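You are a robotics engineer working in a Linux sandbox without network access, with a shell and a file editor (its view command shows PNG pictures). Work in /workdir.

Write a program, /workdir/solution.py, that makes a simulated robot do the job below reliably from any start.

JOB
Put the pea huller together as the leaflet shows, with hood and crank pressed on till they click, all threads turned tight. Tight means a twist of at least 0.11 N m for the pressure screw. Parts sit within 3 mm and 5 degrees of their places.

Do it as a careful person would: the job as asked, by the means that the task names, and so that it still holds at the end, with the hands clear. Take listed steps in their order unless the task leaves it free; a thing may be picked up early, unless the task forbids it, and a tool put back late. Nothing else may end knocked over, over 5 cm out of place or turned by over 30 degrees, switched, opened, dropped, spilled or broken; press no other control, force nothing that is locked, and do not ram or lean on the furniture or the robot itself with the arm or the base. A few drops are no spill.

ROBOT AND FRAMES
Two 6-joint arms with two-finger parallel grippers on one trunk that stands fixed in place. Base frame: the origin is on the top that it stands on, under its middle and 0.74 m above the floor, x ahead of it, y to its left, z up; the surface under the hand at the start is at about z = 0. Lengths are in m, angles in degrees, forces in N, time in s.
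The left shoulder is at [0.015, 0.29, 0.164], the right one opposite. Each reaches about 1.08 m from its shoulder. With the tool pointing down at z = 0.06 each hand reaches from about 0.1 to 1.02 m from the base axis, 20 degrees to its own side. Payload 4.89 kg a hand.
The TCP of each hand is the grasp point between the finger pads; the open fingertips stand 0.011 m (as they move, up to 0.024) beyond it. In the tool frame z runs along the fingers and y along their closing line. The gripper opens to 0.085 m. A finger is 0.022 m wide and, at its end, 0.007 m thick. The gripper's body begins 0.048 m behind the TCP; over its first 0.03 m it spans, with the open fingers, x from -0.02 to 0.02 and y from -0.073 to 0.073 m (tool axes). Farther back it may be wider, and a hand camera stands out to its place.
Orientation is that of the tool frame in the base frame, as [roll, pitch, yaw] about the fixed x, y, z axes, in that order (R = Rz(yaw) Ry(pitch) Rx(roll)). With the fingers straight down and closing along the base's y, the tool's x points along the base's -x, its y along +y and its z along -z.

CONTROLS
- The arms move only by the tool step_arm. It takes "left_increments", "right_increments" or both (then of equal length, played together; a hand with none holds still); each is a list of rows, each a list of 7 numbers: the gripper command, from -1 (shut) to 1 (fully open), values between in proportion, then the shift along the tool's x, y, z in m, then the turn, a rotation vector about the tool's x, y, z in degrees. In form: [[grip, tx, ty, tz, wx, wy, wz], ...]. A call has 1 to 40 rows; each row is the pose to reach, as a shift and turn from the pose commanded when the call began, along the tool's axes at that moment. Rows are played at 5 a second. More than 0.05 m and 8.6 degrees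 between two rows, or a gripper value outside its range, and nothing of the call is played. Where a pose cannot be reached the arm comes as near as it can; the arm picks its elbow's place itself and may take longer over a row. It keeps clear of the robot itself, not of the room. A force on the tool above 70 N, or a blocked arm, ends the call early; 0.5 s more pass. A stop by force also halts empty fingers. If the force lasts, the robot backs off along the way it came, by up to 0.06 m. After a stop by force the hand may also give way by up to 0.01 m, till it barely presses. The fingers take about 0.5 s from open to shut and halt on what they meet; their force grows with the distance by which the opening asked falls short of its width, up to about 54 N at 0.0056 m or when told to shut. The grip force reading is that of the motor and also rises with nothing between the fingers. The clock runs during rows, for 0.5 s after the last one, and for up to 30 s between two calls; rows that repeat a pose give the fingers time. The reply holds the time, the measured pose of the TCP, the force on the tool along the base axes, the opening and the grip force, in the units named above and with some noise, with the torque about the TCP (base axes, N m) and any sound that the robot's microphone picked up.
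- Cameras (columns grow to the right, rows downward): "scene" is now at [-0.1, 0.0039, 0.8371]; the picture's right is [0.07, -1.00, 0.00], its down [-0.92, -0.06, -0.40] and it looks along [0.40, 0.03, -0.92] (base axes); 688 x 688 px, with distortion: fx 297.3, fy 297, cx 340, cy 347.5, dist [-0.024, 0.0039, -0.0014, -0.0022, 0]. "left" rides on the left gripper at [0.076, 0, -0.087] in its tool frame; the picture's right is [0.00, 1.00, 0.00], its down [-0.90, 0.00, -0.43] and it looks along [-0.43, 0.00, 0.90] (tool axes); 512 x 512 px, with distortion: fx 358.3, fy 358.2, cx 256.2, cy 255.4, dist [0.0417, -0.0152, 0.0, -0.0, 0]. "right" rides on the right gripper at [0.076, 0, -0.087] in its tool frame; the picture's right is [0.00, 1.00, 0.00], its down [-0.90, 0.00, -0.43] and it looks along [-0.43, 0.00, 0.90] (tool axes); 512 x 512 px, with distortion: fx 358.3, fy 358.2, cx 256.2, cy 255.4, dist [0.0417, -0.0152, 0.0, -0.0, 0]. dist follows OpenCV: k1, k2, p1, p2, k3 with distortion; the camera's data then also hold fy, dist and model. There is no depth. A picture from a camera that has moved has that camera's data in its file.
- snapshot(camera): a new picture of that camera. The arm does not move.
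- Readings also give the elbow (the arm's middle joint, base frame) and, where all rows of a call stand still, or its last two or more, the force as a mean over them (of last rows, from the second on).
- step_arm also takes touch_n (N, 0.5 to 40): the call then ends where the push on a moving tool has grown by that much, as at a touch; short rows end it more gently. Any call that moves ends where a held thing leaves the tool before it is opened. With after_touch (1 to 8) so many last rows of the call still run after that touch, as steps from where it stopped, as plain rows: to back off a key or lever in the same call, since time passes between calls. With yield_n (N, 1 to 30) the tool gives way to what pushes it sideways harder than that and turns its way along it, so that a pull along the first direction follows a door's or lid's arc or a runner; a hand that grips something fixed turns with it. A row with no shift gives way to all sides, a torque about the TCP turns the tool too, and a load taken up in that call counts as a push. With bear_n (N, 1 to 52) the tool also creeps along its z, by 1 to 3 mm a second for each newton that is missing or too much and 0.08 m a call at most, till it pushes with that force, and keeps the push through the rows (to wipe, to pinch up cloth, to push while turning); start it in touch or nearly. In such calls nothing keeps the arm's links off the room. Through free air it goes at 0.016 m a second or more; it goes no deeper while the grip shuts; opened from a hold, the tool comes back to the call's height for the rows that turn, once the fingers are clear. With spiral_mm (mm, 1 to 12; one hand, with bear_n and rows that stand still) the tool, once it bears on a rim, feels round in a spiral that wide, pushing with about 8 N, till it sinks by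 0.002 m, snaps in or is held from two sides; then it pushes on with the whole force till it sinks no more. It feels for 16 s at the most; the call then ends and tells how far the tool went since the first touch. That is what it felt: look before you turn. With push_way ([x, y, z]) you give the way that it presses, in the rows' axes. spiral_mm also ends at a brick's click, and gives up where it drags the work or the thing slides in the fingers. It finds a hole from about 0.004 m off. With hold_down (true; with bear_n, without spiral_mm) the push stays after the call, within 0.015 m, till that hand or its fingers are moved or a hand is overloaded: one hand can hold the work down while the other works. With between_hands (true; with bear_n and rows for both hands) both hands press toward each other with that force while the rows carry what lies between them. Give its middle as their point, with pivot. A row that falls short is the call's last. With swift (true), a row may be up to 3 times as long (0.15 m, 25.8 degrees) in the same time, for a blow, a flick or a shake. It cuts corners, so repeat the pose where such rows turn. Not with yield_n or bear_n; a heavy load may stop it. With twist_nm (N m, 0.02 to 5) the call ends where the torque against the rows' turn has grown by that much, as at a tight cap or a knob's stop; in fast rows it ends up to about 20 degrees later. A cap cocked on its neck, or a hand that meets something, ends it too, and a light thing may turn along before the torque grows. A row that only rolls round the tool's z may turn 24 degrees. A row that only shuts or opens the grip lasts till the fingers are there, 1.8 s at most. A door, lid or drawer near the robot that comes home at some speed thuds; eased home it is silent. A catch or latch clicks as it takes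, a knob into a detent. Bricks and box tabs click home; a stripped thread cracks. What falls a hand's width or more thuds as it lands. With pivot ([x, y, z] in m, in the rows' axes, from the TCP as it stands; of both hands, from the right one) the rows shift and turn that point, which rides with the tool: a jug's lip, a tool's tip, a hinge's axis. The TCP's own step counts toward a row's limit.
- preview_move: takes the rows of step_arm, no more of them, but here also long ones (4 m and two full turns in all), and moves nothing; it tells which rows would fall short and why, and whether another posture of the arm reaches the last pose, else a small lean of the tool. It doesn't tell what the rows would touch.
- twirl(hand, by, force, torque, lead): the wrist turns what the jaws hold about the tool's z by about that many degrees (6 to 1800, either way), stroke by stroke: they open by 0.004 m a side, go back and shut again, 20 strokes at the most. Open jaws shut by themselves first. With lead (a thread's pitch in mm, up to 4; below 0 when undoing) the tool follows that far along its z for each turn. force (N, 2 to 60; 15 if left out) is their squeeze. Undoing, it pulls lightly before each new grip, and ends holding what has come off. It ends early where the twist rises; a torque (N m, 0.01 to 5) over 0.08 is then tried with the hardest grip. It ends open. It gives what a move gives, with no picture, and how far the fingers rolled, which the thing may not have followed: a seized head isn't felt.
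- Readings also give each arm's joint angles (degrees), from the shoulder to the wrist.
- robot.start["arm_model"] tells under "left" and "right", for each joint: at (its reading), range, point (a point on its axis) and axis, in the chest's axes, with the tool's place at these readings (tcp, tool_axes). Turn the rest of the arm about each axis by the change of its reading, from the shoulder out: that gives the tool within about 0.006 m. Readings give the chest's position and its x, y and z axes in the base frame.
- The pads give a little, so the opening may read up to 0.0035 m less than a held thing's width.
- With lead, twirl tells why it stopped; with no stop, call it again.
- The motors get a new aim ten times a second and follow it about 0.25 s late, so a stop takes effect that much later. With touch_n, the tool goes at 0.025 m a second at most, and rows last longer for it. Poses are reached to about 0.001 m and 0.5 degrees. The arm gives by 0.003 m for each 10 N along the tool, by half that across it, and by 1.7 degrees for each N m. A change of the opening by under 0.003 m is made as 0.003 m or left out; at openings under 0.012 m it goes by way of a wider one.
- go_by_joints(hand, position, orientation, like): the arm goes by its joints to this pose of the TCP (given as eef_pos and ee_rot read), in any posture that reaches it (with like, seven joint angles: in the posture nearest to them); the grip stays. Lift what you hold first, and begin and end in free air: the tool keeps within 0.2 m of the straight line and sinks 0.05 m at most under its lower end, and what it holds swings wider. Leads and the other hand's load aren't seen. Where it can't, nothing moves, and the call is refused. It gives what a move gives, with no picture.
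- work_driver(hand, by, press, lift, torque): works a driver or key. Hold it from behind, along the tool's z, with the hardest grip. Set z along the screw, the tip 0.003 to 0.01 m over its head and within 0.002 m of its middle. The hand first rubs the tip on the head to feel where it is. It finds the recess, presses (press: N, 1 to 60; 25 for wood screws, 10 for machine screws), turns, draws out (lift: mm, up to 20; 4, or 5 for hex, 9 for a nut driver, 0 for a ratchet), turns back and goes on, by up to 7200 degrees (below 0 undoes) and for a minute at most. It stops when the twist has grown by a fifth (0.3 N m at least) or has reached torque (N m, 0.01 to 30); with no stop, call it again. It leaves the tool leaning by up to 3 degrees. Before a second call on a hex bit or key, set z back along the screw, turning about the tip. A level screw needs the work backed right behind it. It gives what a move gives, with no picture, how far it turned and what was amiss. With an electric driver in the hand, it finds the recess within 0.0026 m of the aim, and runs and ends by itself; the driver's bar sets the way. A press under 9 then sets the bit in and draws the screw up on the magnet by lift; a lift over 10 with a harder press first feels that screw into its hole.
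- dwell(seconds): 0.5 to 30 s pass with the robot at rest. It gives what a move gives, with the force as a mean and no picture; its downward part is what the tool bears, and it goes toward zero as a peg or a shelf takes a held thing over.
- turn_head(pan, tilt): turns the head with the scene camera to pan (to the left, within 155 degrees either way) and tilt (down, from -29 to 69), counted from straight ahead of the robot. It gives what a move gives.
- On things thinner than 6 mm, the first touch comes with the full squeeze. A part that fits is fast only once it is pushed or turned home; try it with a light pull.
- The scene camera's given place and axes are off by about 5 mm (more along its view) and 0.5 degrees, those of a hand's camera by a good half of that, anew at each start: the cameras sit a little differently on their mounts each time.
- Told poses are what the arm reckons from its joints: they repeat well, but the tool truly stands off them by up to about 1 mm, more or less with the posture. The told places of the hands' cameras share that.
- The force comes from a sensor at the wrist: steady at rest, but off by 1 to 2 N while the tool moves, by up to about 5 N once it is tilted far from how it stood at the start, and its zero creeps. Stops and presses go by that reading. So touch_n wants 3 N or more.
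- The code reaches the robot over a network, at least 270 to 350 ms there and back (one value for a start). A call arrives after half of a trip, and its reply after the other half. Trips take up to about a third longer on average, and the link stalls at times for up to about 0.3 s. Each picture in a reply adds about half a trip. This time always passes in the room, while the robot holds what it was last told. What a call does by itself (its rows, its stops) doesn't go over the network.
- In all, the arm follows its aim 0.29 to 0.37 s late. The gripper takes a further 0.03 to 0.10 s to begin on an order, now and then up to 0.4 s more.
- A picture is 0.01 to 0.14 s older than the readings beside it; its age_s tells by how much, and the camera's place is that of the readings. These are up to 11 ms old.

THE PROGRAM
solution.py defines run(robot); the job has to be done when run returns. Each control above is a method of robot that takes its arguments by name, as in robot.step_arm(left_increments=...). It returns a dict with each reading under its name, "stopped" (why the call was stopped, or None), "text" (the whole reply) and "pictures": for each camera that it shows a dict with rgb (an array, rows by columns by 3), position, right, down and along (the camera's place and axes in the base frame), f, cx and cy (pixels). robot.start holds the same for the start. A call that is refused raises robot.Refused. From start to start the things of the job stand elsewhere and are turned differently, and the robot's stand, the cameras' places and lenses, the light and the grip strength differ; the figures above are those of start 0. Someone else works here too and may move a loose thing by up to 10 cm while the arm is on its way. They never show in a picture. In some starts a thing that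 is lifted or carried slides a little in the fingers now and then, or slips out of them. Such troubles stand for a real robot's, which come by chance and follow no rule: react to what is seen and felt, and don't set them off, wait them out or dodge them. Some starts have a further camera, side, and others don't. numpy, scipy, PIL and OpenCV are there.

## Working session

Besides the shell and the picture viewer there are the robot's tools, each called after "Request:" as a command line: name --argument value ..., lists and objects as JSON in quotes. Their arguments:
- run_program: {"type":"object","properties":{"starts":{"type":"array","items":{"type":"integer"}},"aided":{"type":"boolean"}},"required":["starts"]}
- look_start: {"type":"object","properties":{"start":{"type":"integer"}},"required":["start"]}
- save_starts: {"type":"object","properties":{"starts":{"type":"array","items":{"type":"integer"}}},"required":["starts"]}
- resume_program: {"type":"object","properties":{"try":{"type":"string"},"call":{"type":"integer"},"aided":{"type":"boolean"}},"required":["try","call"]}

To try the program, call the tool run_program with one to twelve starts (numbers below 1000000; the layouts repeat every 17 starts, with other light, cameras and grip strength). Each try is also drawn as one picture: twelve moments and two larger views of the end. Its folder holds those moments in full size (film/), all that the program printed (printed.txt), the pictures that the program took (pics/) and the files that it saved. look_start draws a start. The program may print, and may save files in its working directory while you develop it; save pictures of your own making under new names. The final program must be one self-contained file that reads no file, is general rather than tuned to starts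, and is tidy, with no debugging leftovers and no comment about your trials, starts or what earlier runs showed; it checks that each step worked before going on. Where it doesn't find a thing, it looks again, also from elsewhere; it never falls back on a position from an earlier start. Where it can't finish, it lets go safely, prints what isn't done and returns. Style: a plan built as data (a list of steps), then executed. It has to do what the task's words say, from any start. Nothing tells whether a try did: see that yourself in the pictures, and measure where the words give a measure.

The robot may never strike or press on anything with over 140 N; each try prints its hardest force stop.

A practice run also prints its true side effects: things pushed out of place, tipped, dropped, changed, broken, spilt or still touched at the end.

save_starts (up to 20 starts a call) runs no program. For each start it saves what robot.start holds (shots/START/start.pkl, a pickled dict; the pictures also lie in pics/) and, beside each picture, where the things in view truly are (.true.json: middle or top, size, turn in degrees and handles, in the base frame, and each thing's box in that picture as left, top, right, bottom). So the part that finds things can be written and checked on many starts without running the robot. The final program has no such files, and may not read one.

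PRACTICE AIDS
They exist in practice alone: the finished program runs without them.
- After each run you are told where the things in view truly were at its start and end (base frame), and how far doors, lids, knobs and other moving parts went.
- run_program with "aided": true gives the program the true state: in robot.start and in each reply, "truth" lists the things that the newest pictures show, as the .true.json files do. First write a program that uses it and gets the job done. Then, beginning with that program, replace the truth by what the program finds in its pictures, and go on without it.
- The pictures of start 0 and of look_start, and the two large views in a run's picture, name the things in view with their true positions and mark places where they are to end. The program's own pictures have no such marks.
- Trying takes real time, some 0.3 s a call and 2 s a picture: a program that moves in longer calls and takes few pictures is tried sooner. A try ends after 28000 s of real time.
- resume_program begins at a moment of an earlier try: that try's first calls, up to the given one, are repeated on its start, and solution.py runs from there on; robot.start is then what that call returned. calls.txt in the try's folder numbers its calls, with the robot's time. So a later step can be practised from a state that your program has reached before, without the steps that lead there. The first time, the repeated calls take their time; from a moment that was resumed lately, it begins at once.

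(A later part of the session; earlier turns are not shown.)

```bash
cd /workdir; ls; ls src dev; wc -l src/*.py dev/*.py; cat build.sh; cat src/s1_geometry.py src/s2_shapes.py
```

```text
build.sh
dev
pics
runs
shots
solution.py
src
start0
tmp
dev:
acc.py
aided.py
data.py
dimfit.py
e1.py
e2.py
e3.py
e4.py
e5.py
e6.py
e7.py
e8.py
e9.py
f_frame.py
f_frame2.py
f_pads.py
f_parts.py
frame.fit
frame_left.fit
frame_right.fit
geo.py
hook.py
kit.py
lg.sh
lib0.py
lib1.py
mont.py
show.py
t1.py
t2.py
t3.py
t4.py
t5.py
t6.py
t7.py
t8.py
t9.py
tri.py
x1.py

src:
s1_geometry.py
s2_shapes.py
s3_vision.py
s5_arm.py
s6_job.py
  169 src/s1_geometry.py
   96 src/s2_shapes.py
  120 src/s3_vision.py
  140 src/s5_arm.py
  267 src/s6_job.py
   38 dev/acc.py
   60 dev/aided.py
   12 dev/data.py
   53 dev/dimfit.py
   14 dev/e1.py
   29 dev/e2.py
   40 dev/e3.py
   53 dev/e4.py
   29 dev/e5.py
   24 dev/e6.py
   19 dev/e7.py
   19 dev/e8.py
   27 dev/e9.py
   18 dev/f_frame.py
   13 dev/f_frame2.py
   17 dev/f_pads.py
   41 dev/f_parts.py
  157 dev/geo.py
   67 dev/hook.py
   24 dev/kit.py
   46 dev/lib0.py
   72 dev/lib1.py
   19 dev/mont.py
   12 dev/show.py
   14 dev/t1.py
   16 dev/t2.py
    8 dev/t3.py
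    6 dev/t4.py
    9 dev/t5.py
    8 dev/t6.py
    9 dev/t7.py
   13 dev/t8.py
    9 dev/t9.py
   15 dev/tri.py
   15 dev/x1.py
 1817 total
#!/bin/bash
cd /workdir
cat src/s[0-9]_*.py > tmp/clean.py
cat tmp/clean.py "$@" > solution.py
python3 -c "import solution" && echo built
"""Assembles the pea huller with two arms and their hand cameras.

Lengths are in mm and angles in degrees; only Arm and View speak the robot's metres.
"""
from collections import namedtuple
from functools import lru_cache

import cv2
import numpy as np
from scipy.spatial.transform import Rotation


# ---------------------------------------------------------------- poses

def pose(x=0.0, y=0.0, z=0.0, yaw=0.0, pitch=0.0, roll=0.0):
    T = np.eye(4)
    T[:3, :3] = Rotation.from_euler("xyz", [roll, pitch, yaw], degrees=True).as_matrix()
    T[:3, 3] = x, y, z
    return T


def twist(step):
    """The pose for a shift and a rotation vector."""
    T = np.eye(4)
    T[:3, :3] = Rotation.from_rotvec(step[3:], degrees=True).as_matrix()
    T[:3, 3] = step[:3]
    return T


def step_between(A, B):
    """The shift and rotation vector from A to B, in the axes of A."""
    D = inv(A) @ B
    return np.r_[D[:3, 3], Rotation.from_matrix(D[:3, :3]).as_rotvec(degrees=True)]


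def apart(A, B):
    step = step_between(A, B)
    return norm(step[:3]), norm(step[3:])


def apply(T, points):
    return np.asarray(points) @ T[:3, :3].T + T[:3, 3]


def unit(v):
    return v / np.maximum(norm(v, axis=-1, keepdims=True), 1e-12)


def wrap(angle):
    return (angle + 180) % 360 - 180


def bearing(v):
    return np.degrees(np.arctan2(v[1], v[0]))


def at_height(T, z):
    return pose(z=z - T[2, 3]) @ T


def tool(x, y, z, look=0.0, lean=0.0):
    """A tool pointing down, its camera facing the bearing `look`; `lean` tips the fingers that way."""
    return pose(x, y, z, look, -lean) @ DOWN


inv, norm = np.linalg.inv, np.linalg.norm
DOWN = np.diag([-1.0, 1.0, -1.0, 1.0])


# ---------------------------------------------------------------- bodies

class Solid:
    """A convex body of one material between two polygons with equally many corners."""

    def __init__(self, lower, upper, material):
        a, b = np.array(lower, float), np.array(upper, float)
        a2, b2 = np.roll(a, -1, 0), np.roll(b, -1, 0)
        self.material, self.corners = material, np.vstack([a, b])
        normals = unit(np.vstack([np.cross(b2 - a, b - a2), np.cross(a, a2).sum(0), np.cross(b, b2).sum(0)]))
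        anchors = np.vstack([a, a[0], b[0]])
        normals *= np.sign(np.sum(normals * (anchors - self.corners.mean(0)), 1))[:, None]
        self.normals, self.offsets = normals, np.sum(normals * anchors, 1)
        side, each = normals[:-2], np.ones((len(a), 1))
        self.edges = (np.vstack([a, b, a]), np.vstack([a2, b2, b]), np.vstack([side, side, side]),
                      np.vstack([each * normals[-2], each * normals[-1], np.roll(side, 1, 0)]))

    def distance(self, points):
        return (points @ self.normals.T - self.offsets).max(1)

    def hides(self, eye, points):
        rate = (points - eye) @ self.normals.T
        t = (self.offsets - self.normals @ eye) / np.where(np.abs(rate) < 1e-9, 1e-9, rate)
        return np.where(rate < 0, t, 0).max(1) < np.minimum(np.where(rate >= 0, t, 1).min(1), 1)


def rectangle(x0, x1, y0, y1, z):
    return [(x0, y0, z), (x1, y0, z), (x1, y1, z), (x0, y1, z)]


def rounded(x, y, radius, z):
    signs = (1, 1), (-1, 1), (-1, -1), (1, -1)
    return [(sx * (x - radius) + radius * np.cos(a), sy * (y - radius) + radius * np.sin(a), z)
            for quarter, (sx, sy) in enumerate(signs) for a in (quarter + np.linspace(0, 1, 4)) * np.pi / 2]


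def circle(centre, axis, radius, corners=24):
    a = np.arange(corners) * 2 * np.pi / corners
    return centre + np.roll(np.c_[0 * a, np.cos(a), np.sin(a)], axis, 1) * radius * 1.005


def box(x0, x1, y0, y1, z0, z1, material):
    return Solid(rectangle(x0, x1, y0, y1, z0), rectangle(x0, x1, y0, y1, z1), material)


def rod(centre, axis, radius, start, end, material, end_radius=None):
    way = np.eye(3)[axis]
    return Solid(circle(centre + start * way, axis, radius), circle(centre + end * way, axis, end_radius or radius),
                 material)


class Shape:
    """A union of solids, with points along its edges and along flat marks such as holes."""

    def __init__(self, solids, marks=(), spacing=1.5):
        self.solids = solids
        edges = [solid.edges for solid in solids]
        for loop, normal in marks:
            normals = np.tile(np.array(normal, float), (len(loop), 1))
            edges.append((np.array(loop, float), np.roll(loop, -1, 0), normals, normals))
        start, end, left, right = (np.vstack(column) for column in zip(*edges))
        length = norm(end - start, axis=1)
        count = np.ceil(length / spacing).astype(int).clip(1)
        edge = np.repeat(np.arange(len(start)), count)
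        share = (np.arange(len(edge)) - (np.cumsum(count) - count)[edge] + 0.5) / count[edge]
        points, left, right = start[edge] + (end - start)[edge] * share[:, None], left[edge], right[edge]
        flat = np.all(left == right, 1)
        sharp = flat | (np.sum(left * right, 1) < 0.8)
        ways = left - right, right - left, left + right
        a, b, c = (self.distance(points + 0.1 * unit(way))[:, None] < 0 for way in ways)
        keep = ~(sharp & ~flat & ((a != b) & ~c)[:, 0]) & ~(a & b & c)[:, 0]
        self.outward = unit(np.where(c & a, ways[1], np.where(c & b, ways[0], ways[2])))[keep]
        self.points, self.left, self.right, self.sharp = points[keep], left[keep], right[keep], sharp[keep]
        self.along = ((end - start) / count[:, None])[edge][keep]
        self.corners = np.vstack([solid.corners for solid in solids])
        self.centre = (self.corners.min(0) + self.corners.max(0)) / 2
        self.radius = norm(self.corners - self.centre, axis=1).max()

    def distance(self, points):
        return np.min([solid.distance(points) for solid in self.solids], axis=0)

    def hides(self, eye, points):
        return np.any([solid.hides(eye, points) for solid in self.solids], axis=0)

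    def outline(self, eye):
        """Indices of the edge points that show from `eye`."""
        a, b = (np.sum((eye - self.points) * normals, 1) > 0 for normals in (self.left, self.right))
        index = np.flatnonzero((a != b) | (self.sharp & a))
        return index[~self.hides(eye, self.points[index] + 0.2 * self.outward[index])]


def clearance(shape, T, bodies, enough=30.0):
    """The gap between a shape at T and the nearest of the (shape, pose) pairs."""
    gap = enough
    for other, U in bodies:
        M = inv(U) @ T
        if norm(apply(M, shape.centre) - other.centre) < shape.radius + other.radius + gap:
            gap = min(gap, other.distance(apply(M, shape.points[::2])).min(),
                      shape.distance(apply(inv(M), other.points[::3])).min())
    return gap


# ---------------------------------------------------------------- the things

BOTH = 1, -1
UP = 0, 0, 1


def frame_shape():
    """Its origin lies on the table midway between the slots; x points away from the pan."""
    solids = [box(-127.4, 45, -74.8, 74.8, 0, 7.5, "teal"), box(-16, -12, -51, 51, 7.5, 54, "teal"),
              box(-123.2, -119.4, -51.5, 51.5, 7.5, 13.3, "teal")]
    marks = []
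    for s in BOTH:
        solids += [box(-23.8, 23.8, s * 51, s * 63, 7.5, 74.2, "teal"), rod((-34, s * 57, 0), 2, 10.5, 66, 85.8, "teal"),
                   box(-119.4, -30.2, s * 47.6, s * 51.5, 7.5, 13.3, "teal")]
        for t in BOTH:
            solids += [box(t * 6.5, t * 23.8, s * 51, s * 63, 74.2, 132, "teal"),
                       Solid(rectangle(t * 6.5, t * 23.8, s * 51, s * 63, 132),
                             rectangle(t * 8, t * 22.3, s * 52.5, s * 61.5, 135.8), "teal")]
        marks += [(circle((-34, s * 57, 85.8), 2, 4, 16), UP)]
        marks += [(circle((x, s * 64.2, 8), 2, 5, 16), UP) for x in (-114.8, 35.8)]
    return Shape(solids, marks)


def chute_shape():
    solids = [box(-56, 15, -44, 44, 18, 21, "steel"), box(-56, 8, -6, 6, 21, 36.5, "steel"),
              box(-56, -54, -44, 44, 0, 18, "steel")]
    for s in BOTH:
        solids += [box(-56, 8, s * 43, s * 45, 21, 37.7, "steel"), box(-7, 7, s * 44, s * 64.5, 18, 21, "steel"),
                   rod((0, s * 57, 0), 2, 3.8, 0, 18, "steel")]
    return Shape(solids)


def roller_shape(material, stub_end):
    return Shape([rod((0, 0, 0), 1, 5.9, stub_end, 65.3, "steel"), rod((0, 0, 0), 1, 9, -49, 49, "steel"),
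                  rod((0, 0, 0), 1, 15, -44.6, 44.6, material)])


SHAPES = {
    "frame": frame_shape(),
    "pan": Shape([Solid(rounded(48.2, 44.4, 7.7, 0), rounded(50, 46, 7.7, 36), "steel"),
                  box(-87.3, -49, -8.5, 8.5, 23.8, 32.7, "black")], [(rounded(48, 44, 5.7, 36), UP)]),
    "white roller": roller_shape("white", -89),
    "black roller": roller_shape("black", -65.3),
    "block": Shape([box(-6.1, 6.1, -6.6, 6.6, 0, 29.6, "brass")]
                   + [box(-10.8, 10.8, s * 6.6, s * 10.4, 3, 29.6, "brass") for s in BOTH], spacing=1),
    "chute": chute_shape(),
    "hood": Shape([box(-28, 28, -70, 70, 20.2, 26.2, "cream")]
                  + [box(s * 12.8, s * 28, -70, 70, 0, 20.2, "cream") for s in BOTH],
                  [(circle((0, s * 57, 26.2), 2, 4.1, 16), UP) for s in BOTH]),
    "screw": Shape([rod((0, 0, 0), 2, 3.7, 0, 16.5, "steel"), rod((0, 0, 0), 2, 12.8, 17, 28, "red", 12.4)], spacing=1),
    "crank": Shape([rod((0, 0, 0), 1, 10, -24.2, 0, "teal"), box(0, 61.6, -24.2, -16, -5.9, 5.9, "teal"),
                    rod((55, 0, 0), 1, 10, -69.5, -25, "wood")], [(circle((0, 0, 0), 1, 5.5, 16), (0, 1, 0))]),
    "roller rest": Shape([box(-58, 58, -85, 85, 0, 8, "wood")]
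                         + [box(x - 2, x + 2, -33, 33, 8, 13, "wood") for x in (-47, -18, 18, 47)]),
    "screw holder": Shape([box(-50, 50, -20, 20, 0, 17, "wood")], [(circle((s * 27.5, 0, 17), 2, 4.5, 16), UP) for s in BOTH]),
    "leaflet": Shape([Solid(rectangle(0, 193, -210, 210, 0), rectangle(172, 176, -210, 210, 265), "white")], spacing=5),
}

SHOULDERS = {"left": np.array([60.0, 420.0]), "right": np.array([60.0, -420.0])}
ROBOT = Shape([rod((*xy, 0), 2, 75, 0, 230, "black") for xy in SHOULDERS.values()]
              + [box(-110, 60, -35, 35, 0, 40, "black"), rod((-35, 0, 0), 2, 45, 0, 500, "black")], spacing=8)


# ---------------------------------------------------------------- the hand

CAMERA = pose(76.4, 0, -86.6, yaw=90, roll=-25.5)
PALM = Shape([box(28, 101, -20, 20, -121, -79, "black"), box(-55, -30, -16, 16, -121, -83, "black"),
              rod((0, 0, 0), 2, 39, -190, -97, "black")], spacing=4)


def fingertip(opening):
    """How far the fingertips stand beyond the TCP."""
    return np.sqrt(57.15 ** 2 - (opening / 2 - 6) ** 2) - 32.9


@lru_cache(maxsize=None)
def fingers_shape(opening):
    """The two fingers and their links in the tool frame."""
    def plate(half, *corners):
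        return [Solid(*([(x, s * y, z) for y, z in corners] for x in (-half, half)), "black") for s in BOTH]

    def link(half, a, b, radius):
        way = unit(b - a) * radius
        across = way[::-1] * (1, -1)
        return plate(half, a - way + across, b + way + across, b + way - across, a - way - across)

    y, z = opening / 2, fingertip(opening)
    knuckle = np.array([y + 6.7, z - 44.5])
    swing = np.arcsin((y - 6) / 57.15) + np.radians(57.2)
    elbow = np.array([30.6, -83.9]) + 31.7 * np.array([np.sin(swing), np.cos(swing)])
    return Shape(plate(11, (y, z), (y + 7.2, z), (y + 7.2, z - 37.5), (y, z - 37.5))
                 + plate(8, (y + 7, z - 5), (y + 13, z - 18), (y + 16, z - 38), (y + 31, z - 52), (y + 1, z - 50))
                 + link(18, np.array([12.7, -77.4]), knuckle, 6) + link(14, elbow, knuckle + (17.9, -6.5), 6)
                 + link(14, np.array([30.6, -83.9]), elbow, 8) + [box(-19, 19, -22, 22, -100, -64, "black")], spacing=3)
```

```bash
cd /workdir; cat src/s3_vision.py src/s5_arm.py
```

```text
# ---------------------------------------------------------------- pictures

OPPONENTS = np.float32([[0.33, 0.34, 0.33], [1, -1, 0], [0, 0.8, -0.8]])


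class View:
    """A picture of a hand camera, with the place of that camera and a mask of the fingers."""

    def __init__(self, picture, arm):
        self.arm, self.hand, self.rgb = arm, arm.T.copy(), picture["rgb"]
        self.hand[:3, :3] = Rotation.from_matrix(
            np.c_[picture["right"], picture["down"], picture["along"]] @ CAMERA[:3, :3].T).as_matrix()
        self.focal = np.array([picture["f"], picture.get("fy", picture["f"])])
        self.middle = np.array([picture["cx"], picture["cy"]])
        self.distortion = np.array(picture.get("dist", np.zeros(5)), float)
        self.fingers = fingers_shape(round(arm.opening))

    @property
    def T(self):
        return self.hand @ self.arm.mount

    @property
    def tone(self):
        """Brightness, red against green and green against blue."""
        return cv2.transform(cv2.GaussianBlur(self.rgb.astype(np.float32) + 12, (0, 0), 0.7), OPPONENTS)

    def project(self, points):
        C = apply(inv(self.T), points)
        x, y = np.moveaxis((C[..., :2] / np.maximum(C[..., 2:], 1)).clip(-2, 2), -1, 0)
        k1, k2, p1, p2, k3 = self.distortion
        r = np.minimum(x * x + y * y, 3)
        gain = 1 + r * (k1 + r * (k2 + r * k3))
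        return np.stack([x * gain + 2 * p1 * x * y + p2 * (r + 2 * x * x),
                         y * gain + 2 * p2 * x * y + p1 * (r + 2 * y * y)], -1) * self.focal + self.middle

    def shows(self, points, others=()):
        """Which points are in the picture and hidden neither by the fingers nor by the (shape, pose) pairs."""
        uv = self.project(points)
        seen = np.all((uv > 4) & (uv < np.array(self.rgb.shape[1::-1]) - (5, 26)), 1) & (apply(inv(self.T), points)[:, 2] > 20)
        for shape, T in [(self.fingers, self.hand), *others]:
            seen[seen] = ~shape.hides(apply(inv(T), self.T[:3, 3]), apply(inv(T), points[seen]))
        return seen


Edges = namedtuple("Edges", "points gradient offset contrast length")


def find_edges(shape, T, view, tone, reach, others):
    """For each edge point that shows: how far off, in pixels, the nearest edge of the picture lies."""
    index = shape.outline(apply(inv(T), view.T[:3, 3]))
    index = index[view.shows(apply(T, shape.points[index] + 0.7 * shape.outward[index]), others)]
    if len(index) == 0:
        return Edges(np.zeros((0, 3)), np.zeros((0, 3)), *np.zeros((3, 0)))
    points = apply(T, shape.points[index])
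    uv = view.project(points)
    along = view.project(apply(T, shape.points[index] + shape.along[index])) - uv
    length, along = norm(along, axis=1), unit(along)
    across = along[:, ::-1] * (1, -1)
    steps = np.arange(-reach - 1.5, reach + 1.75, 0.5)
    grid = uv[:, None] + steps[:, None] * across[:, None]
    profile = sum(cv2.remap(tone, np.float32(grid + k * along[:, None]), None, cv2.INTER_LINEAR,
                            borderMode=cv2.BORDER_REPLICATE) for k in (-1.5, 0, 1.5)) / 3
    slope = norm(profile[:, 2:] - profile[:, :-2], axis=2) / profile[..., :1].mean(1)
    before, middle, after, steps = slope[:, :-2], slope[:, 1:-1], slope[:, 2:], steps[2:-2]
    peaks = middle * ((middle >= before) & (middle > after))
    best = np.arange(len(uv)), np.argmax(np.sqrt(peaks) * np.exp(-0.5 * (steps / reach) ** 2), 1)
    fraction = (before - after)[best] / np.minimum((before - 2 * middle + after)[best], -1e-6)
    gradient = np.stack([np.sum((view.project(points + 0.01 * way) - uv) * across, 1) / 0.01 for way in np.eye(3)], 1)
    return Edges(points, gradient, steps[best[1]] + 0.25 * fraction.clip(-1, 1), peaks[best], np.minimum(length, 3) / 3)


def levers(axes, edges):
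    """How the edge points move across their edges for each component of a twist in `axes`."""
    gradient = edges.gradient @ axes[:3, :3]
    return np.c_[gradient, np.radians(np.cross(apply(inv(axes), edges.points), gradient))]


def solve(J, edges, reach, slack, so_far):
    """A robust least-squares step; `slack` is how far each unknown is expected to stray in all."""
    offset = np.concatenate([e.offset for e in edges])
    trust = np.concatenate([np.minimum(e.contrast / 0.08, 1) ** 2 * e.length for e in edges])
    stiffness, step = np.maximum(slack, 1e-4) ** -2.0, np.zeros(len(slack))
    for _ in range(8):
        weight = trust / (1 + ((offset - J @ step) / (0.3 * reach)) ** 2)
        step = np.linalg.solve(J.T @ (J * weight[:, None]) + np.diag(stiffness), J.T @ (weight * offset) - stiffness * so_far)
    return step


def agreement(edges):
    """The share of the outline that lies on an edge of the picture."""
    hits = sum(np.sum(e.length * (np.abs(e.offset) < 1.2) * np.minimum(e.contrast / 0.04, 1)) for e in edges)
    return hits / max(sum(np.sum(e.length) for e in edges), 10)


ON_TABLE = 20, 20, 0, 0, 0, 20


def fit(shape, T, views, slack=ON_TABLE, axes=None, others=(), reaches=(6, 4, 3, 2, 2)):
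    """Moves a shape, by a twist in `axes`, onto the edges in the views. Returns its pose and the agreement."""
    axes = pose(*apply(T, shape.centre)) if axes is None else axes
    local, total, tones = inv(axes) @ T, np.zeros(6), [view.tone for view in views]
    for reach in reaches:
        edges = [find_edges(shape, axes @ local, view, tone, reach, others) for view, tone in zip(views, tones)]
        step = solve(np.vstack([levers(axes, e) for e in edges]), edges, reach, np.array(slack, float), total)
        axes, total = axes @ twist(step), total + step
    return axes @ local, agreement(edges)


def calibrate(arm, T, views, others):
    """Finds the frame's pose and the camera's place on the hand together."""
    slack, total = np.array([20, 20, 0, 0, 0, 20, 3, 3, 4, 0.5, 0.5, 0.5]), np.zeros(12)
    tones = [view.tone for view in views]
    for reach in 8, 6, 4, 3, 2, 2, 1.5:
        edges = [find_edges(SHAPES["frame"], T, view, tone, reach, others) for view, tone in zip(views, tones)]
        J = np.vstack([np.c_[levers(T, e), -levers(view.T, e)] for view, e in zip(views, edges)])
        step = solve(J, edges, reach, slack, total)
        T, arm.mount, total = T @ twist(step[:6]), arm.mount @ twist(step[6:]), total + step
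    return T, agreement(edges)


# ---------------------------------------------------------------- the arms

class Trouble(Exception):
    """A move or a check that did not go as planned."""


def line(A, B, pace=40.0):
    step = step_between(A, B)
    count = int(max(norm(step[:3]) / pace, norm(step[3:]) / 7.5)) + 1
    return [A @ twist(step * k / count) for k in range(1, count + 1)]


class Arm:
    WRIST, OFFSET, WIDEST = 242, 134, 85

    def __init__(self, robot, side):
        self.robot, self.side, self.sign = robot, side, 1 if side == "left" else -1
        self.shoulder, self.mount = SHOULDERS[side], CAMERA
        self.parking = tool(-270, self.sign * 780, 380, self.sign * 140)
        self.read(robot.start)
        self.aim, self.asked_opening = self.T, self.opening

    def read(self, reply):
        side = self.side
        self.T = pose(*np.array(reply[side + "_eef_pos"]) * 1000, *reply[side + "_ee_rot"][::-1])
        self.opening, self.squeeze = reply[side + "_gripper_width"] * 1000, reply[side + "_gripper_force"]
        self.text, self.stopped = reply["text"], reply.get("stopped")

    def rows(self, path):
        rows, last = [], np.zeros(3)
        for T in path:
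            step = step_between(self.aim, T)
            last = min(step[3:], step[3:] - 360 * unit(step[3:]), key=lambda turn: norm(turn - last))
            rows.append([min(2 * self.asked_opening / self.WIDEST - 1, 1.0), *(step[:3] / 1000), *last])
        return {self.side + "_increments": np.array(rows).tolist()}

    def play(self, path, **options):
        """One call of step_arm; keeps track of the pose that is commanded."""
        self.read(self.robot.step_arm(**self.rows(path), **options))
        gap, turn = apart(path[-1], self.T)
        on_track = not (options or self.stopped) and gap < 1.5 and turn < 1
        self.aim = path[-1] @ twist(0.3 * step_between(path[-1], self.T)) if on_track else self.T

    def follow(self, path):
        """Moves through free air."""
        for first in range(0, len(path), 20):
            stretch = path[first:first + 20]
            self.play(line(self.aim, stretch[0])[:-1] + stretch)
            if self.stopped:
                raise Trouble(f"the {self.side} arm was stopped: {self.stopped}")

    def go(self, T, pace=40.0, within=1.5):
        self.follow(line(self.aim, T, pace) + [T])
        self.settle(T, within)

    def settle(self, T, within):
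        for _ in range(2):
            if max(apart(self.T, T) * np.array([1, 1.5])) > within:
                self.follow(line(self.aim, T) + [T])
        if max(apart(self.T, T)) > 4:
            raise Trouble(f"the {self.side} arm fell short of a pose")

    def feel(self, T, force, pace=3.0):
        """Moves towards T till something resists twice at the same place. Returns the way left to T."""
        last = None
        for _ in range(6):
            self.play(line(self.aim, T, pace)[:40], touch_n=force)
            if self.stopped and last is not None and apart(last, self.T)[0] < 0.8 or apart(self.T, T)[0] < 1:
                break
            last = self.T
        return apart(self.T, T)[0]

    def bear(self, way, force, rows=6, **options):
        """Pushes on the spot along a direction of the base frame."""
        self.play([self.aim] * rows, bear_n=force, push_way=(np.array(way) @ self.aim[:3, :3]).tolist(), **options)

    def grip(self, opening):
        self.asked_opening = opening
        self.play([self.aim] * 3)

    def twirl(self, by, torque, lead):
        self.read(self.robot.twirl(hand=self.side, by=by, force=15, torque=torque, lead=lead))
        self.aim, self.asked_opening = self.T, self.opening

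    def look(self):
        return View(self.robot.snapshot(camera=self.side)["pictures"][self.side], self)

    def posture(self, T):
        """For a tool pose: the wrist's distance from the shoulder, the arm's heading and the wrist's roll."""
        wrist = apply(T, (0, 0, -self.WRIST))[:2] - self.shoulder
        heading = bearing(wrist) + self.sign * np.degrees(np.arcsin(min(self.OFFSET / norm(wrist), 1)))
        return norm(wrist), heading, wrap(bearing(T[:2, 1]) - 90 - heading)

    def strain(self, T):
        """0 for an easy pose, up to 1 near the limits of the arm and more beyond them."""
        reach, _, roll = self.posture(T)
        return max(0, (300 - reach) / (300 - np.interp(T[2, 3], (20, 120), (235, 190))), (reach - 750) / 110,
                   (abs(roll) - 140) / 31)

    def route(self, A, B, height):
        """Up from A, round the shoulder at a height that is free, and down to B."""
        ends = [at_height(T, max(T[2, 3], height)) for T in (A, B)]
        states = []
        for T in ends:
            _, heading, roll = self.posture(T)
            spoke = T[:2, 3] - self.shoulder
            lean = step_between(tool(0, 0, 0, heading + roll), T)[3:]
            states.append(np.r_[norm(spoke), T[2, 3], bearing(spoke), heading + roll, lean])
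        share = np.linspace(0, 1, 200)
        radius, z, angle, look, *lean = (states[0] + share[:, None] * (states[1] - states[0])).T
        ahead = np.maximum(A[0, 3] + share * (B[0, 3] - A[0, 3]), 380) - self.shoulder[0]
        way = np.c_[np.cos(np.radians(angle)), np.sin(np.radians(angle))]
        places = np.c_[self.shoulder + way * np.minimum(radius, ahead / np.maximum(way[:, 0], 1e-3))[:, None], z]
        turns = np.c_[look, np.transpose(lean)]
        effort = np.max([norm(np.diff(places, axis=0), axis=1) / 40, norm(np.diff(turns, axis=0), axis=1) / 7,
                         np.abs(np.diff(angle)) / 7], axis=0)
        effort = np.r_[0, np.cumsum(effort + 1e-6)]
        marks = np.linspace(0, effort[-1], int(effort[-1]) + 2)[1:]
        samples = np.transpose([np.interp(marks, effort, column) for column in np.c_[places, turns].T])
        across = [tool(*s[:4]) @ twist(np.r_[0, 0, 0, s[4:]]) for s in samples]
        return line(A, ends[0]) + ends[:1] + across + ends[1:] + line(ends[1], B)

    def travel(self, T, height, within=1.5):
        self.follow(self.route(self.aim, T, height))
        self.settle(T, within)

    def can_follow(self, path):
        picks = np.unique(np.linspace(0, len(path) - 1, 24).round().astype(int))
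        lowest = [k for k in range(1, len(path) - 1) if path[k][2, 3] < min(path[k - 1][2, 3], path[k + 1][2, 3]) - 0.5]
        try:
            reply = self.robot.preview_move(**self.rows([path[k] for k in sorted({*picks, *lowest})]))
        except self.robot.Refused:
            return False
        return "fall short" not in reply["text"]

    def park(self):
        if apart(self.T, self.parking)[0] > 10:
            self.travel(self.parking, 330, within=4)
```

```bash
cd /workdir; cat src/s6_job.py
```

```text
# ---------------------------------------------------------------- how the parts are held

Grip = namedtuple("Grip", "T width opening cost")


def pinches(point, looks, width, opening, depth, leans=(0, -15, 15, -30, 30)):
    """Grips, in a part's own frame, that pinch it at a point with the fingertips `depth` beyond that."""
    return [Grip(tool(*point, look, lean) @ pose(z=depth - fingertip(width)), width, opening, cost + abs(lean) / 15)
            for look, cost in looks.items() for lean in leans]


Kind = namedtuple("Kind", "grips turns")
ROLLER_GRIPS = pinches((0, 0, 0), {90: 0, -90: 0}, 30, 48, 7.5)
KINDS = {
    "pan": Kind(pinches((-71, 0, 28), {180: 0, 0: 0.7}, 17, 36, 12), (0,)),
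    "white roller": Kind(ROLLER_GRIPS, (0,)),
    "black roller": Kind(ROLLER_GRIPS, (0, 180)),
    "block": Kind(pinches((0, 0, 22), {0: 0, 180: 0}, 20.8, 36, 7), (0, 180)),
    "chute": Kind(pinches((-24, 0, 30), {0: 0, 180: 0}, 12, 32, 6.5), (0,)),
    "hood": Kind(pinches((0, 0, 17), {90: 0, -90: 0}, 56, 74, 9), (0, 180)),
    "screw": Kind(pinches((0, 0, 23), dict.fromkeys(range(0, 360, 20), 0), 25.5, 44, 7.5, (0,)), range(0, 360, 90)),
    "crank": Kind(pinches((55, -50, 0), {90: 0}, 20, 36, 6, (12, 25)), (0,)),
}


class Thing:
    def __init__(self, kind, T):
        self.kind, self.shape, self.T, self.fitted = kind, SHAPES[kind], T, False


# ---------------------------------------------------------------- the job

SURVEY = {"right": [tool(330, -540, 330), tool(330, -180, 330), tool(150, -130, 330)],
          "left": [tool(330, 400, 330), tool(330, 90, 330), tool(150, 130, 330)]}
FRAME_VIEWS = (0, 0, 230), (-90, 20, 250), (90, 20, 250), (0, -10, 380)
Choice = namedtuple("Choice", "arm grip goal")


class Job:
    def __init__(self, robot):
        self.arms = [Arm(robot, side) for side in SURVEY]
        self.arm, self.things, self.views, self.frames = None, [], [], {}

    # -------- the scene

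    def bodies(self, *but):
        return [(thing.shape, thing.T) for thing in self.things if thing not in but]

    def free_height(self, hanging=25):
        top = max([apply(thing.T, thing.shape.corners)[:, 2].max() for thing in self.things if thing.fitted] + [140])
        return top + 30 + hanging

    def use(self, arm):
        for other in self.arms:
            if other is not arm:
                other.park()
        self.arm = arm

    def look(self):
        self.views.append(self.arm.look())
        return self.views[-1]

    def visit(self, T):
        self.arm.travel(T, self.free_height())
        return self.look()

    def survey(self):
        for arm in self.arms:
            self.use(arm)
            arm.asked_opening = arm.WIDEST
            for T in SURVEY[arm.side]:
                arm.travel(T, 330)
                self.look()
            self.measure_frame()
        self.take_stock()

    def measure_frame(self):
        """Views of the frame from three sides tell where it stands for this arm, and how its camera sits."""
        arm, frame = self.arm, self.find_frame()
        views = []
        for look, lean, distance in FRAME_VIEWS:
            T = frame.T @ tool(-30, 0, 70, look, lean) @ CAMERA @ pose(0, 0.25 * distance, -distance) @ inv(CAMERA)
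            if arm.can_follow(arm.route(arm.aim, T, self.free_height())):
                views.append(self.visit(T))
        self.frames[arm], agreed = calibrate(arm, frame.T, views, self.bodies(frame))
        if len(views) < 2 or agreed < 0.5:
            raise Trouble("the frame could not be measured")
        frame.T = self.frames[arm]

    # -------- fetching a part

    def room(self, T, grip, bodies):
        return min(clearance(shape, T, bodies) for shape in (fingers_shape(round(grip.opening)), PALM))

    def choose(self, part, step):
        """The best arm and grip that can both pick the part up and bring it to its place."""
        kind, bodies, options = KINDS[part.kind], self.bodies(part) + [(ROBOT, np.eye(4))], []
        for grip in kind.grips:
            pick = part.T @ grip.T
            room = self.room(pick, grip, bodies)
            for turn in kind.turns if room > 1 else ():
                for arm in self.arms:
                    goal = self.frames[arm] @ step.seat @ pose(yaw=turn)
                    strains = [arm.strain(T) for T in (pick, goal @ grip.T)]
                    if max(strains) <= 1:
                        cost = grip.cost + 2 * sum(strains) + 4 / room + 0.5 * (arm is not self.arm)
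                        options.append((cost + abs(arm.posture(goal @ grip.T)[2]) / 400, Choice(arm, grip, goal)))
        options.sort(key=lambda option: option[0])
        for arm in dict.fromkeys(choice.arm for _, choice in options):
            for _, (_, grip, goal) in [option for option in options if option[1].arm is arm][:12]:
                if self.room(goal @ grip.T, grip._replace(opening=grip.width + 10), bodies) < 0.5:
                    continue
                self.use(arm)
                pick, height = part.T @ grip.T, self.free_height(50)
                way = [self.beside(goal, offset) @ grip.T for offset in (*step.way, (0, 0, 0))]
                if arm.can_follow(arm.route(arm.aim, pick, height) + arm.route(pick, way[0], height)[1:] + way[1:]):
                    return Choice(arm, grip, goal)
        raise Trouble(f"no grip reaches the {part.kind}")

    def beside(self, T, offset):
        """T, shifted along the frame's axes."""
        return pose(*self.frames[self.arm][:3, :3] @ offset) @ T

    def pick(self, part, grip):
        """Looks at the part twice on the way down, grips it and lifts it."""
        arm = self.arm
        arm.asked_opening = arm.WIDEST
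        self.relocate(part, self.visit(part.T @ grip.T @ pose(z=-110)))
        arm.asked_opening = grip.opening + 10
        arm.go(part.T @ grip.T @ pose(z=-45))
        self.relocate(part, self.look())
        arm.asked_opening = grip.opening
        T = part.T @ grip.T
        arm.go(T @ pose(z=-38), within=0.8)
        if arm.feel(T, 8, pace=5) > 2:
            raise Trouble(f"the fingers met something over the {part.kind}")
        arm.grip(0)
        if abs(arm.opening - grip.width) > 3:
            raise Trouble(f"the fingers did not close on the {part.kind}")
        held = self.in_hand(part, twist(step_between(arm.T, T) * (1, 0, 1, 0, 1, 0)) @ inv(grip.T))
        arm.go(pose(z=30) @ arm.aim, pace=10, within=4)
        return held

    def in_hand(self, part, held):
        arm = self.arm
        if arm.opening < 5:
            raise Trouble(f"the {part.kind} slipped out")
        view = self.look()
        T, agreed = fit(part.shape, view.hand @ held, [view], (2, 0, 2, 0, 3, 0), view.hand)
        return held

    def bring(self, part, step, goal, held):
        """Carries the part along the step's way and lowers it till it rests."""
        arm = self.arm
        way = [self.beside(goal, offset) for offset in step.way]
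        arm.travel(way[0] @ inv(held), self.free_height(50))
        for T in way[1:]:
            arm.go(T @ inv(held), pace=20)
        held = self.in_hand(part, held)
        inward = -unit(np.array(step.way[-1], float))
        for a, b in NUDGES:
            nudge = np.array([a, 0, b] if inward[1] else [a, b, 0])
            arm.go(self.beside(way[-1], nudge) @ inv(held), pace=10, within=0.6)
            left = arm.feel(self.beside(goal, 3 * inward + nudge) @ inv(held), step.force) - 3
            print(f"   {part.kind}: {left:.1f} mm short", a, b)
            if left < step.short:
                break
        else:
            raise Trouble(f"the {part.kind} stopped {left:.1f} mm short of its place")
        part.T, part.fitted = goal, True

    def let_go(self, opening):
        arm = self.arm
        arm.grip(opening)
        arm.go(pose(z=45) @ arm.T, pace=15, within=4)

    def press(self, way):
        """Pushes harder and harder till the part snaps home."""
        for force in 16, 24, 32, 40, 46, 52, 52:
            self.arm.bear(self.frames[self.arm][:3, :3] @ way, force)
            if "snap" in self.arm.text:
                return True
        return False

    # -------- the ways to finish a step

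    def set_down(self, part, grip):
        self.let_go(grip.width + 12)

    def snap_hood(self, part, grip):
        arm, T = self.arm, part.T @ pose(z=26 + fingertip(0) - grip.T[2, 3]) @ grip.T
        self.let_go(grip.opening)
        arm.grip(0)
        arm.go(pose(z=8) @ T, within=0.8)
        arm.feel(pose(z=-4) @ T, 5, pace=2)
        snapped = self.press((0, 0, -1))
        arm.play(line(arm.T, pose(z=30) @ arm.T, pace=8))
        if not snapped:
            raise Trouble("the hood did not click")

    def tighten(self, part, grip):
        arm = self.arm
        for _ in range(5):
            arm.twirl(1440, TORQUE, PITCH)
            if "twist" in arm.text:
                break
        print("   screw", arm.T[:3, 3] - (part.T @ grip.T)[:3, 3])
        self.let_go(grip.opening)

    def snap_crank(self, part, grip):
        """Pushes the crank home by its handle, then turns it till it hangs down."""
        arm, start = self.arm, self.arm.T
        snapped = self.press((0, 1, 0))
        arm.grip(32)
        arm.play(line(arm.T, self.beside(arm.T, (0, -16, 0)), pace=8))
        if not snapped:
            raise Trouble("the crank did not click")
        start = part.T @ grip.T
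        arm.go(start)
        arm.grip(0)
        arc = [self.beside(start, (55 * np.cos(a) - 55, 0, -55 * np.sin(a))) for a in np.radians(np.arange(5, 91, 5))]
        arm.follow(arc[:6])
        arm.grip(23.5)
        arm.follow([self.beside(T, (-1.7, 0, 0)) for T in arc[6:] + arc[-1:] * 2])
        arm.grip(36)
        part.T = part.T @ pose(pitch=90)
        arm.go(self.beside(arm.aim, (0, -12, 60)), pace=15)

    def perform(self, step):
        part = self.find(step.kind)
        _, grip, goal = self.choose(part, step)
        held = self.pick(part, grip)
        self.bring(part, step, goal, held)
        step.finish(self, part, grip)
        self.inspect(part)

    def inspect(self, part):
        self.arm.asked_opening = self.arm.WIDEST
        self.arm.go(pose(z=60) @ self.arm.aim)
        self.look()


NUDGES = (0, 0), (1.2, 0), (-1.2, 0), (0, 1.2), (0, -1.2)
TORQUE, PITCH = 0.2, 2.0
Step = namedtuple("Step", "kind seat way finish force short", defaults=(Job.set_down, 8, 2.5))
PLAN = [
    Step("pan", pose(-67.7, 0, 8), [(-30, 0, 140), (-30, 0, 16), (0, 0, 14)], force=5),
    Step("white roller", pose(0, 0, 80), [(0, 0, 68)]),
    Step("black roller", pose(0, 0, 110), [(0, 0, 38)]),
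    Step("block", pose(0, -57, 116), [(0, 0, 26)]),
    Step("block", pose(0, 57, 116), [(0, 0, 26)]),
    Step("chute", pose(-34, 0, 67.5), [(0, 0, 26)]),
    Step("hood", pose(0, 0, 128), [(0, 0, 26)], Job.snap_hood, short=3.5),
    Step("screw", pose(0, -57, 147), [(0, 0, 14)], Job.tighten, 4, 8),
    Step("screw", pose(0, 57, 147), [(0, 0, 14)], Job.tighten, 4, 8),
    Step("crank", pose(0, -71, 80), [(0, -26, 0)], Job.snap_crank, 6, 4),
]


def run(robot):
    job = Job(robot)
    job.survey()
    for step in PLAN:
        job.perform(step)
    job.arm.park()
```

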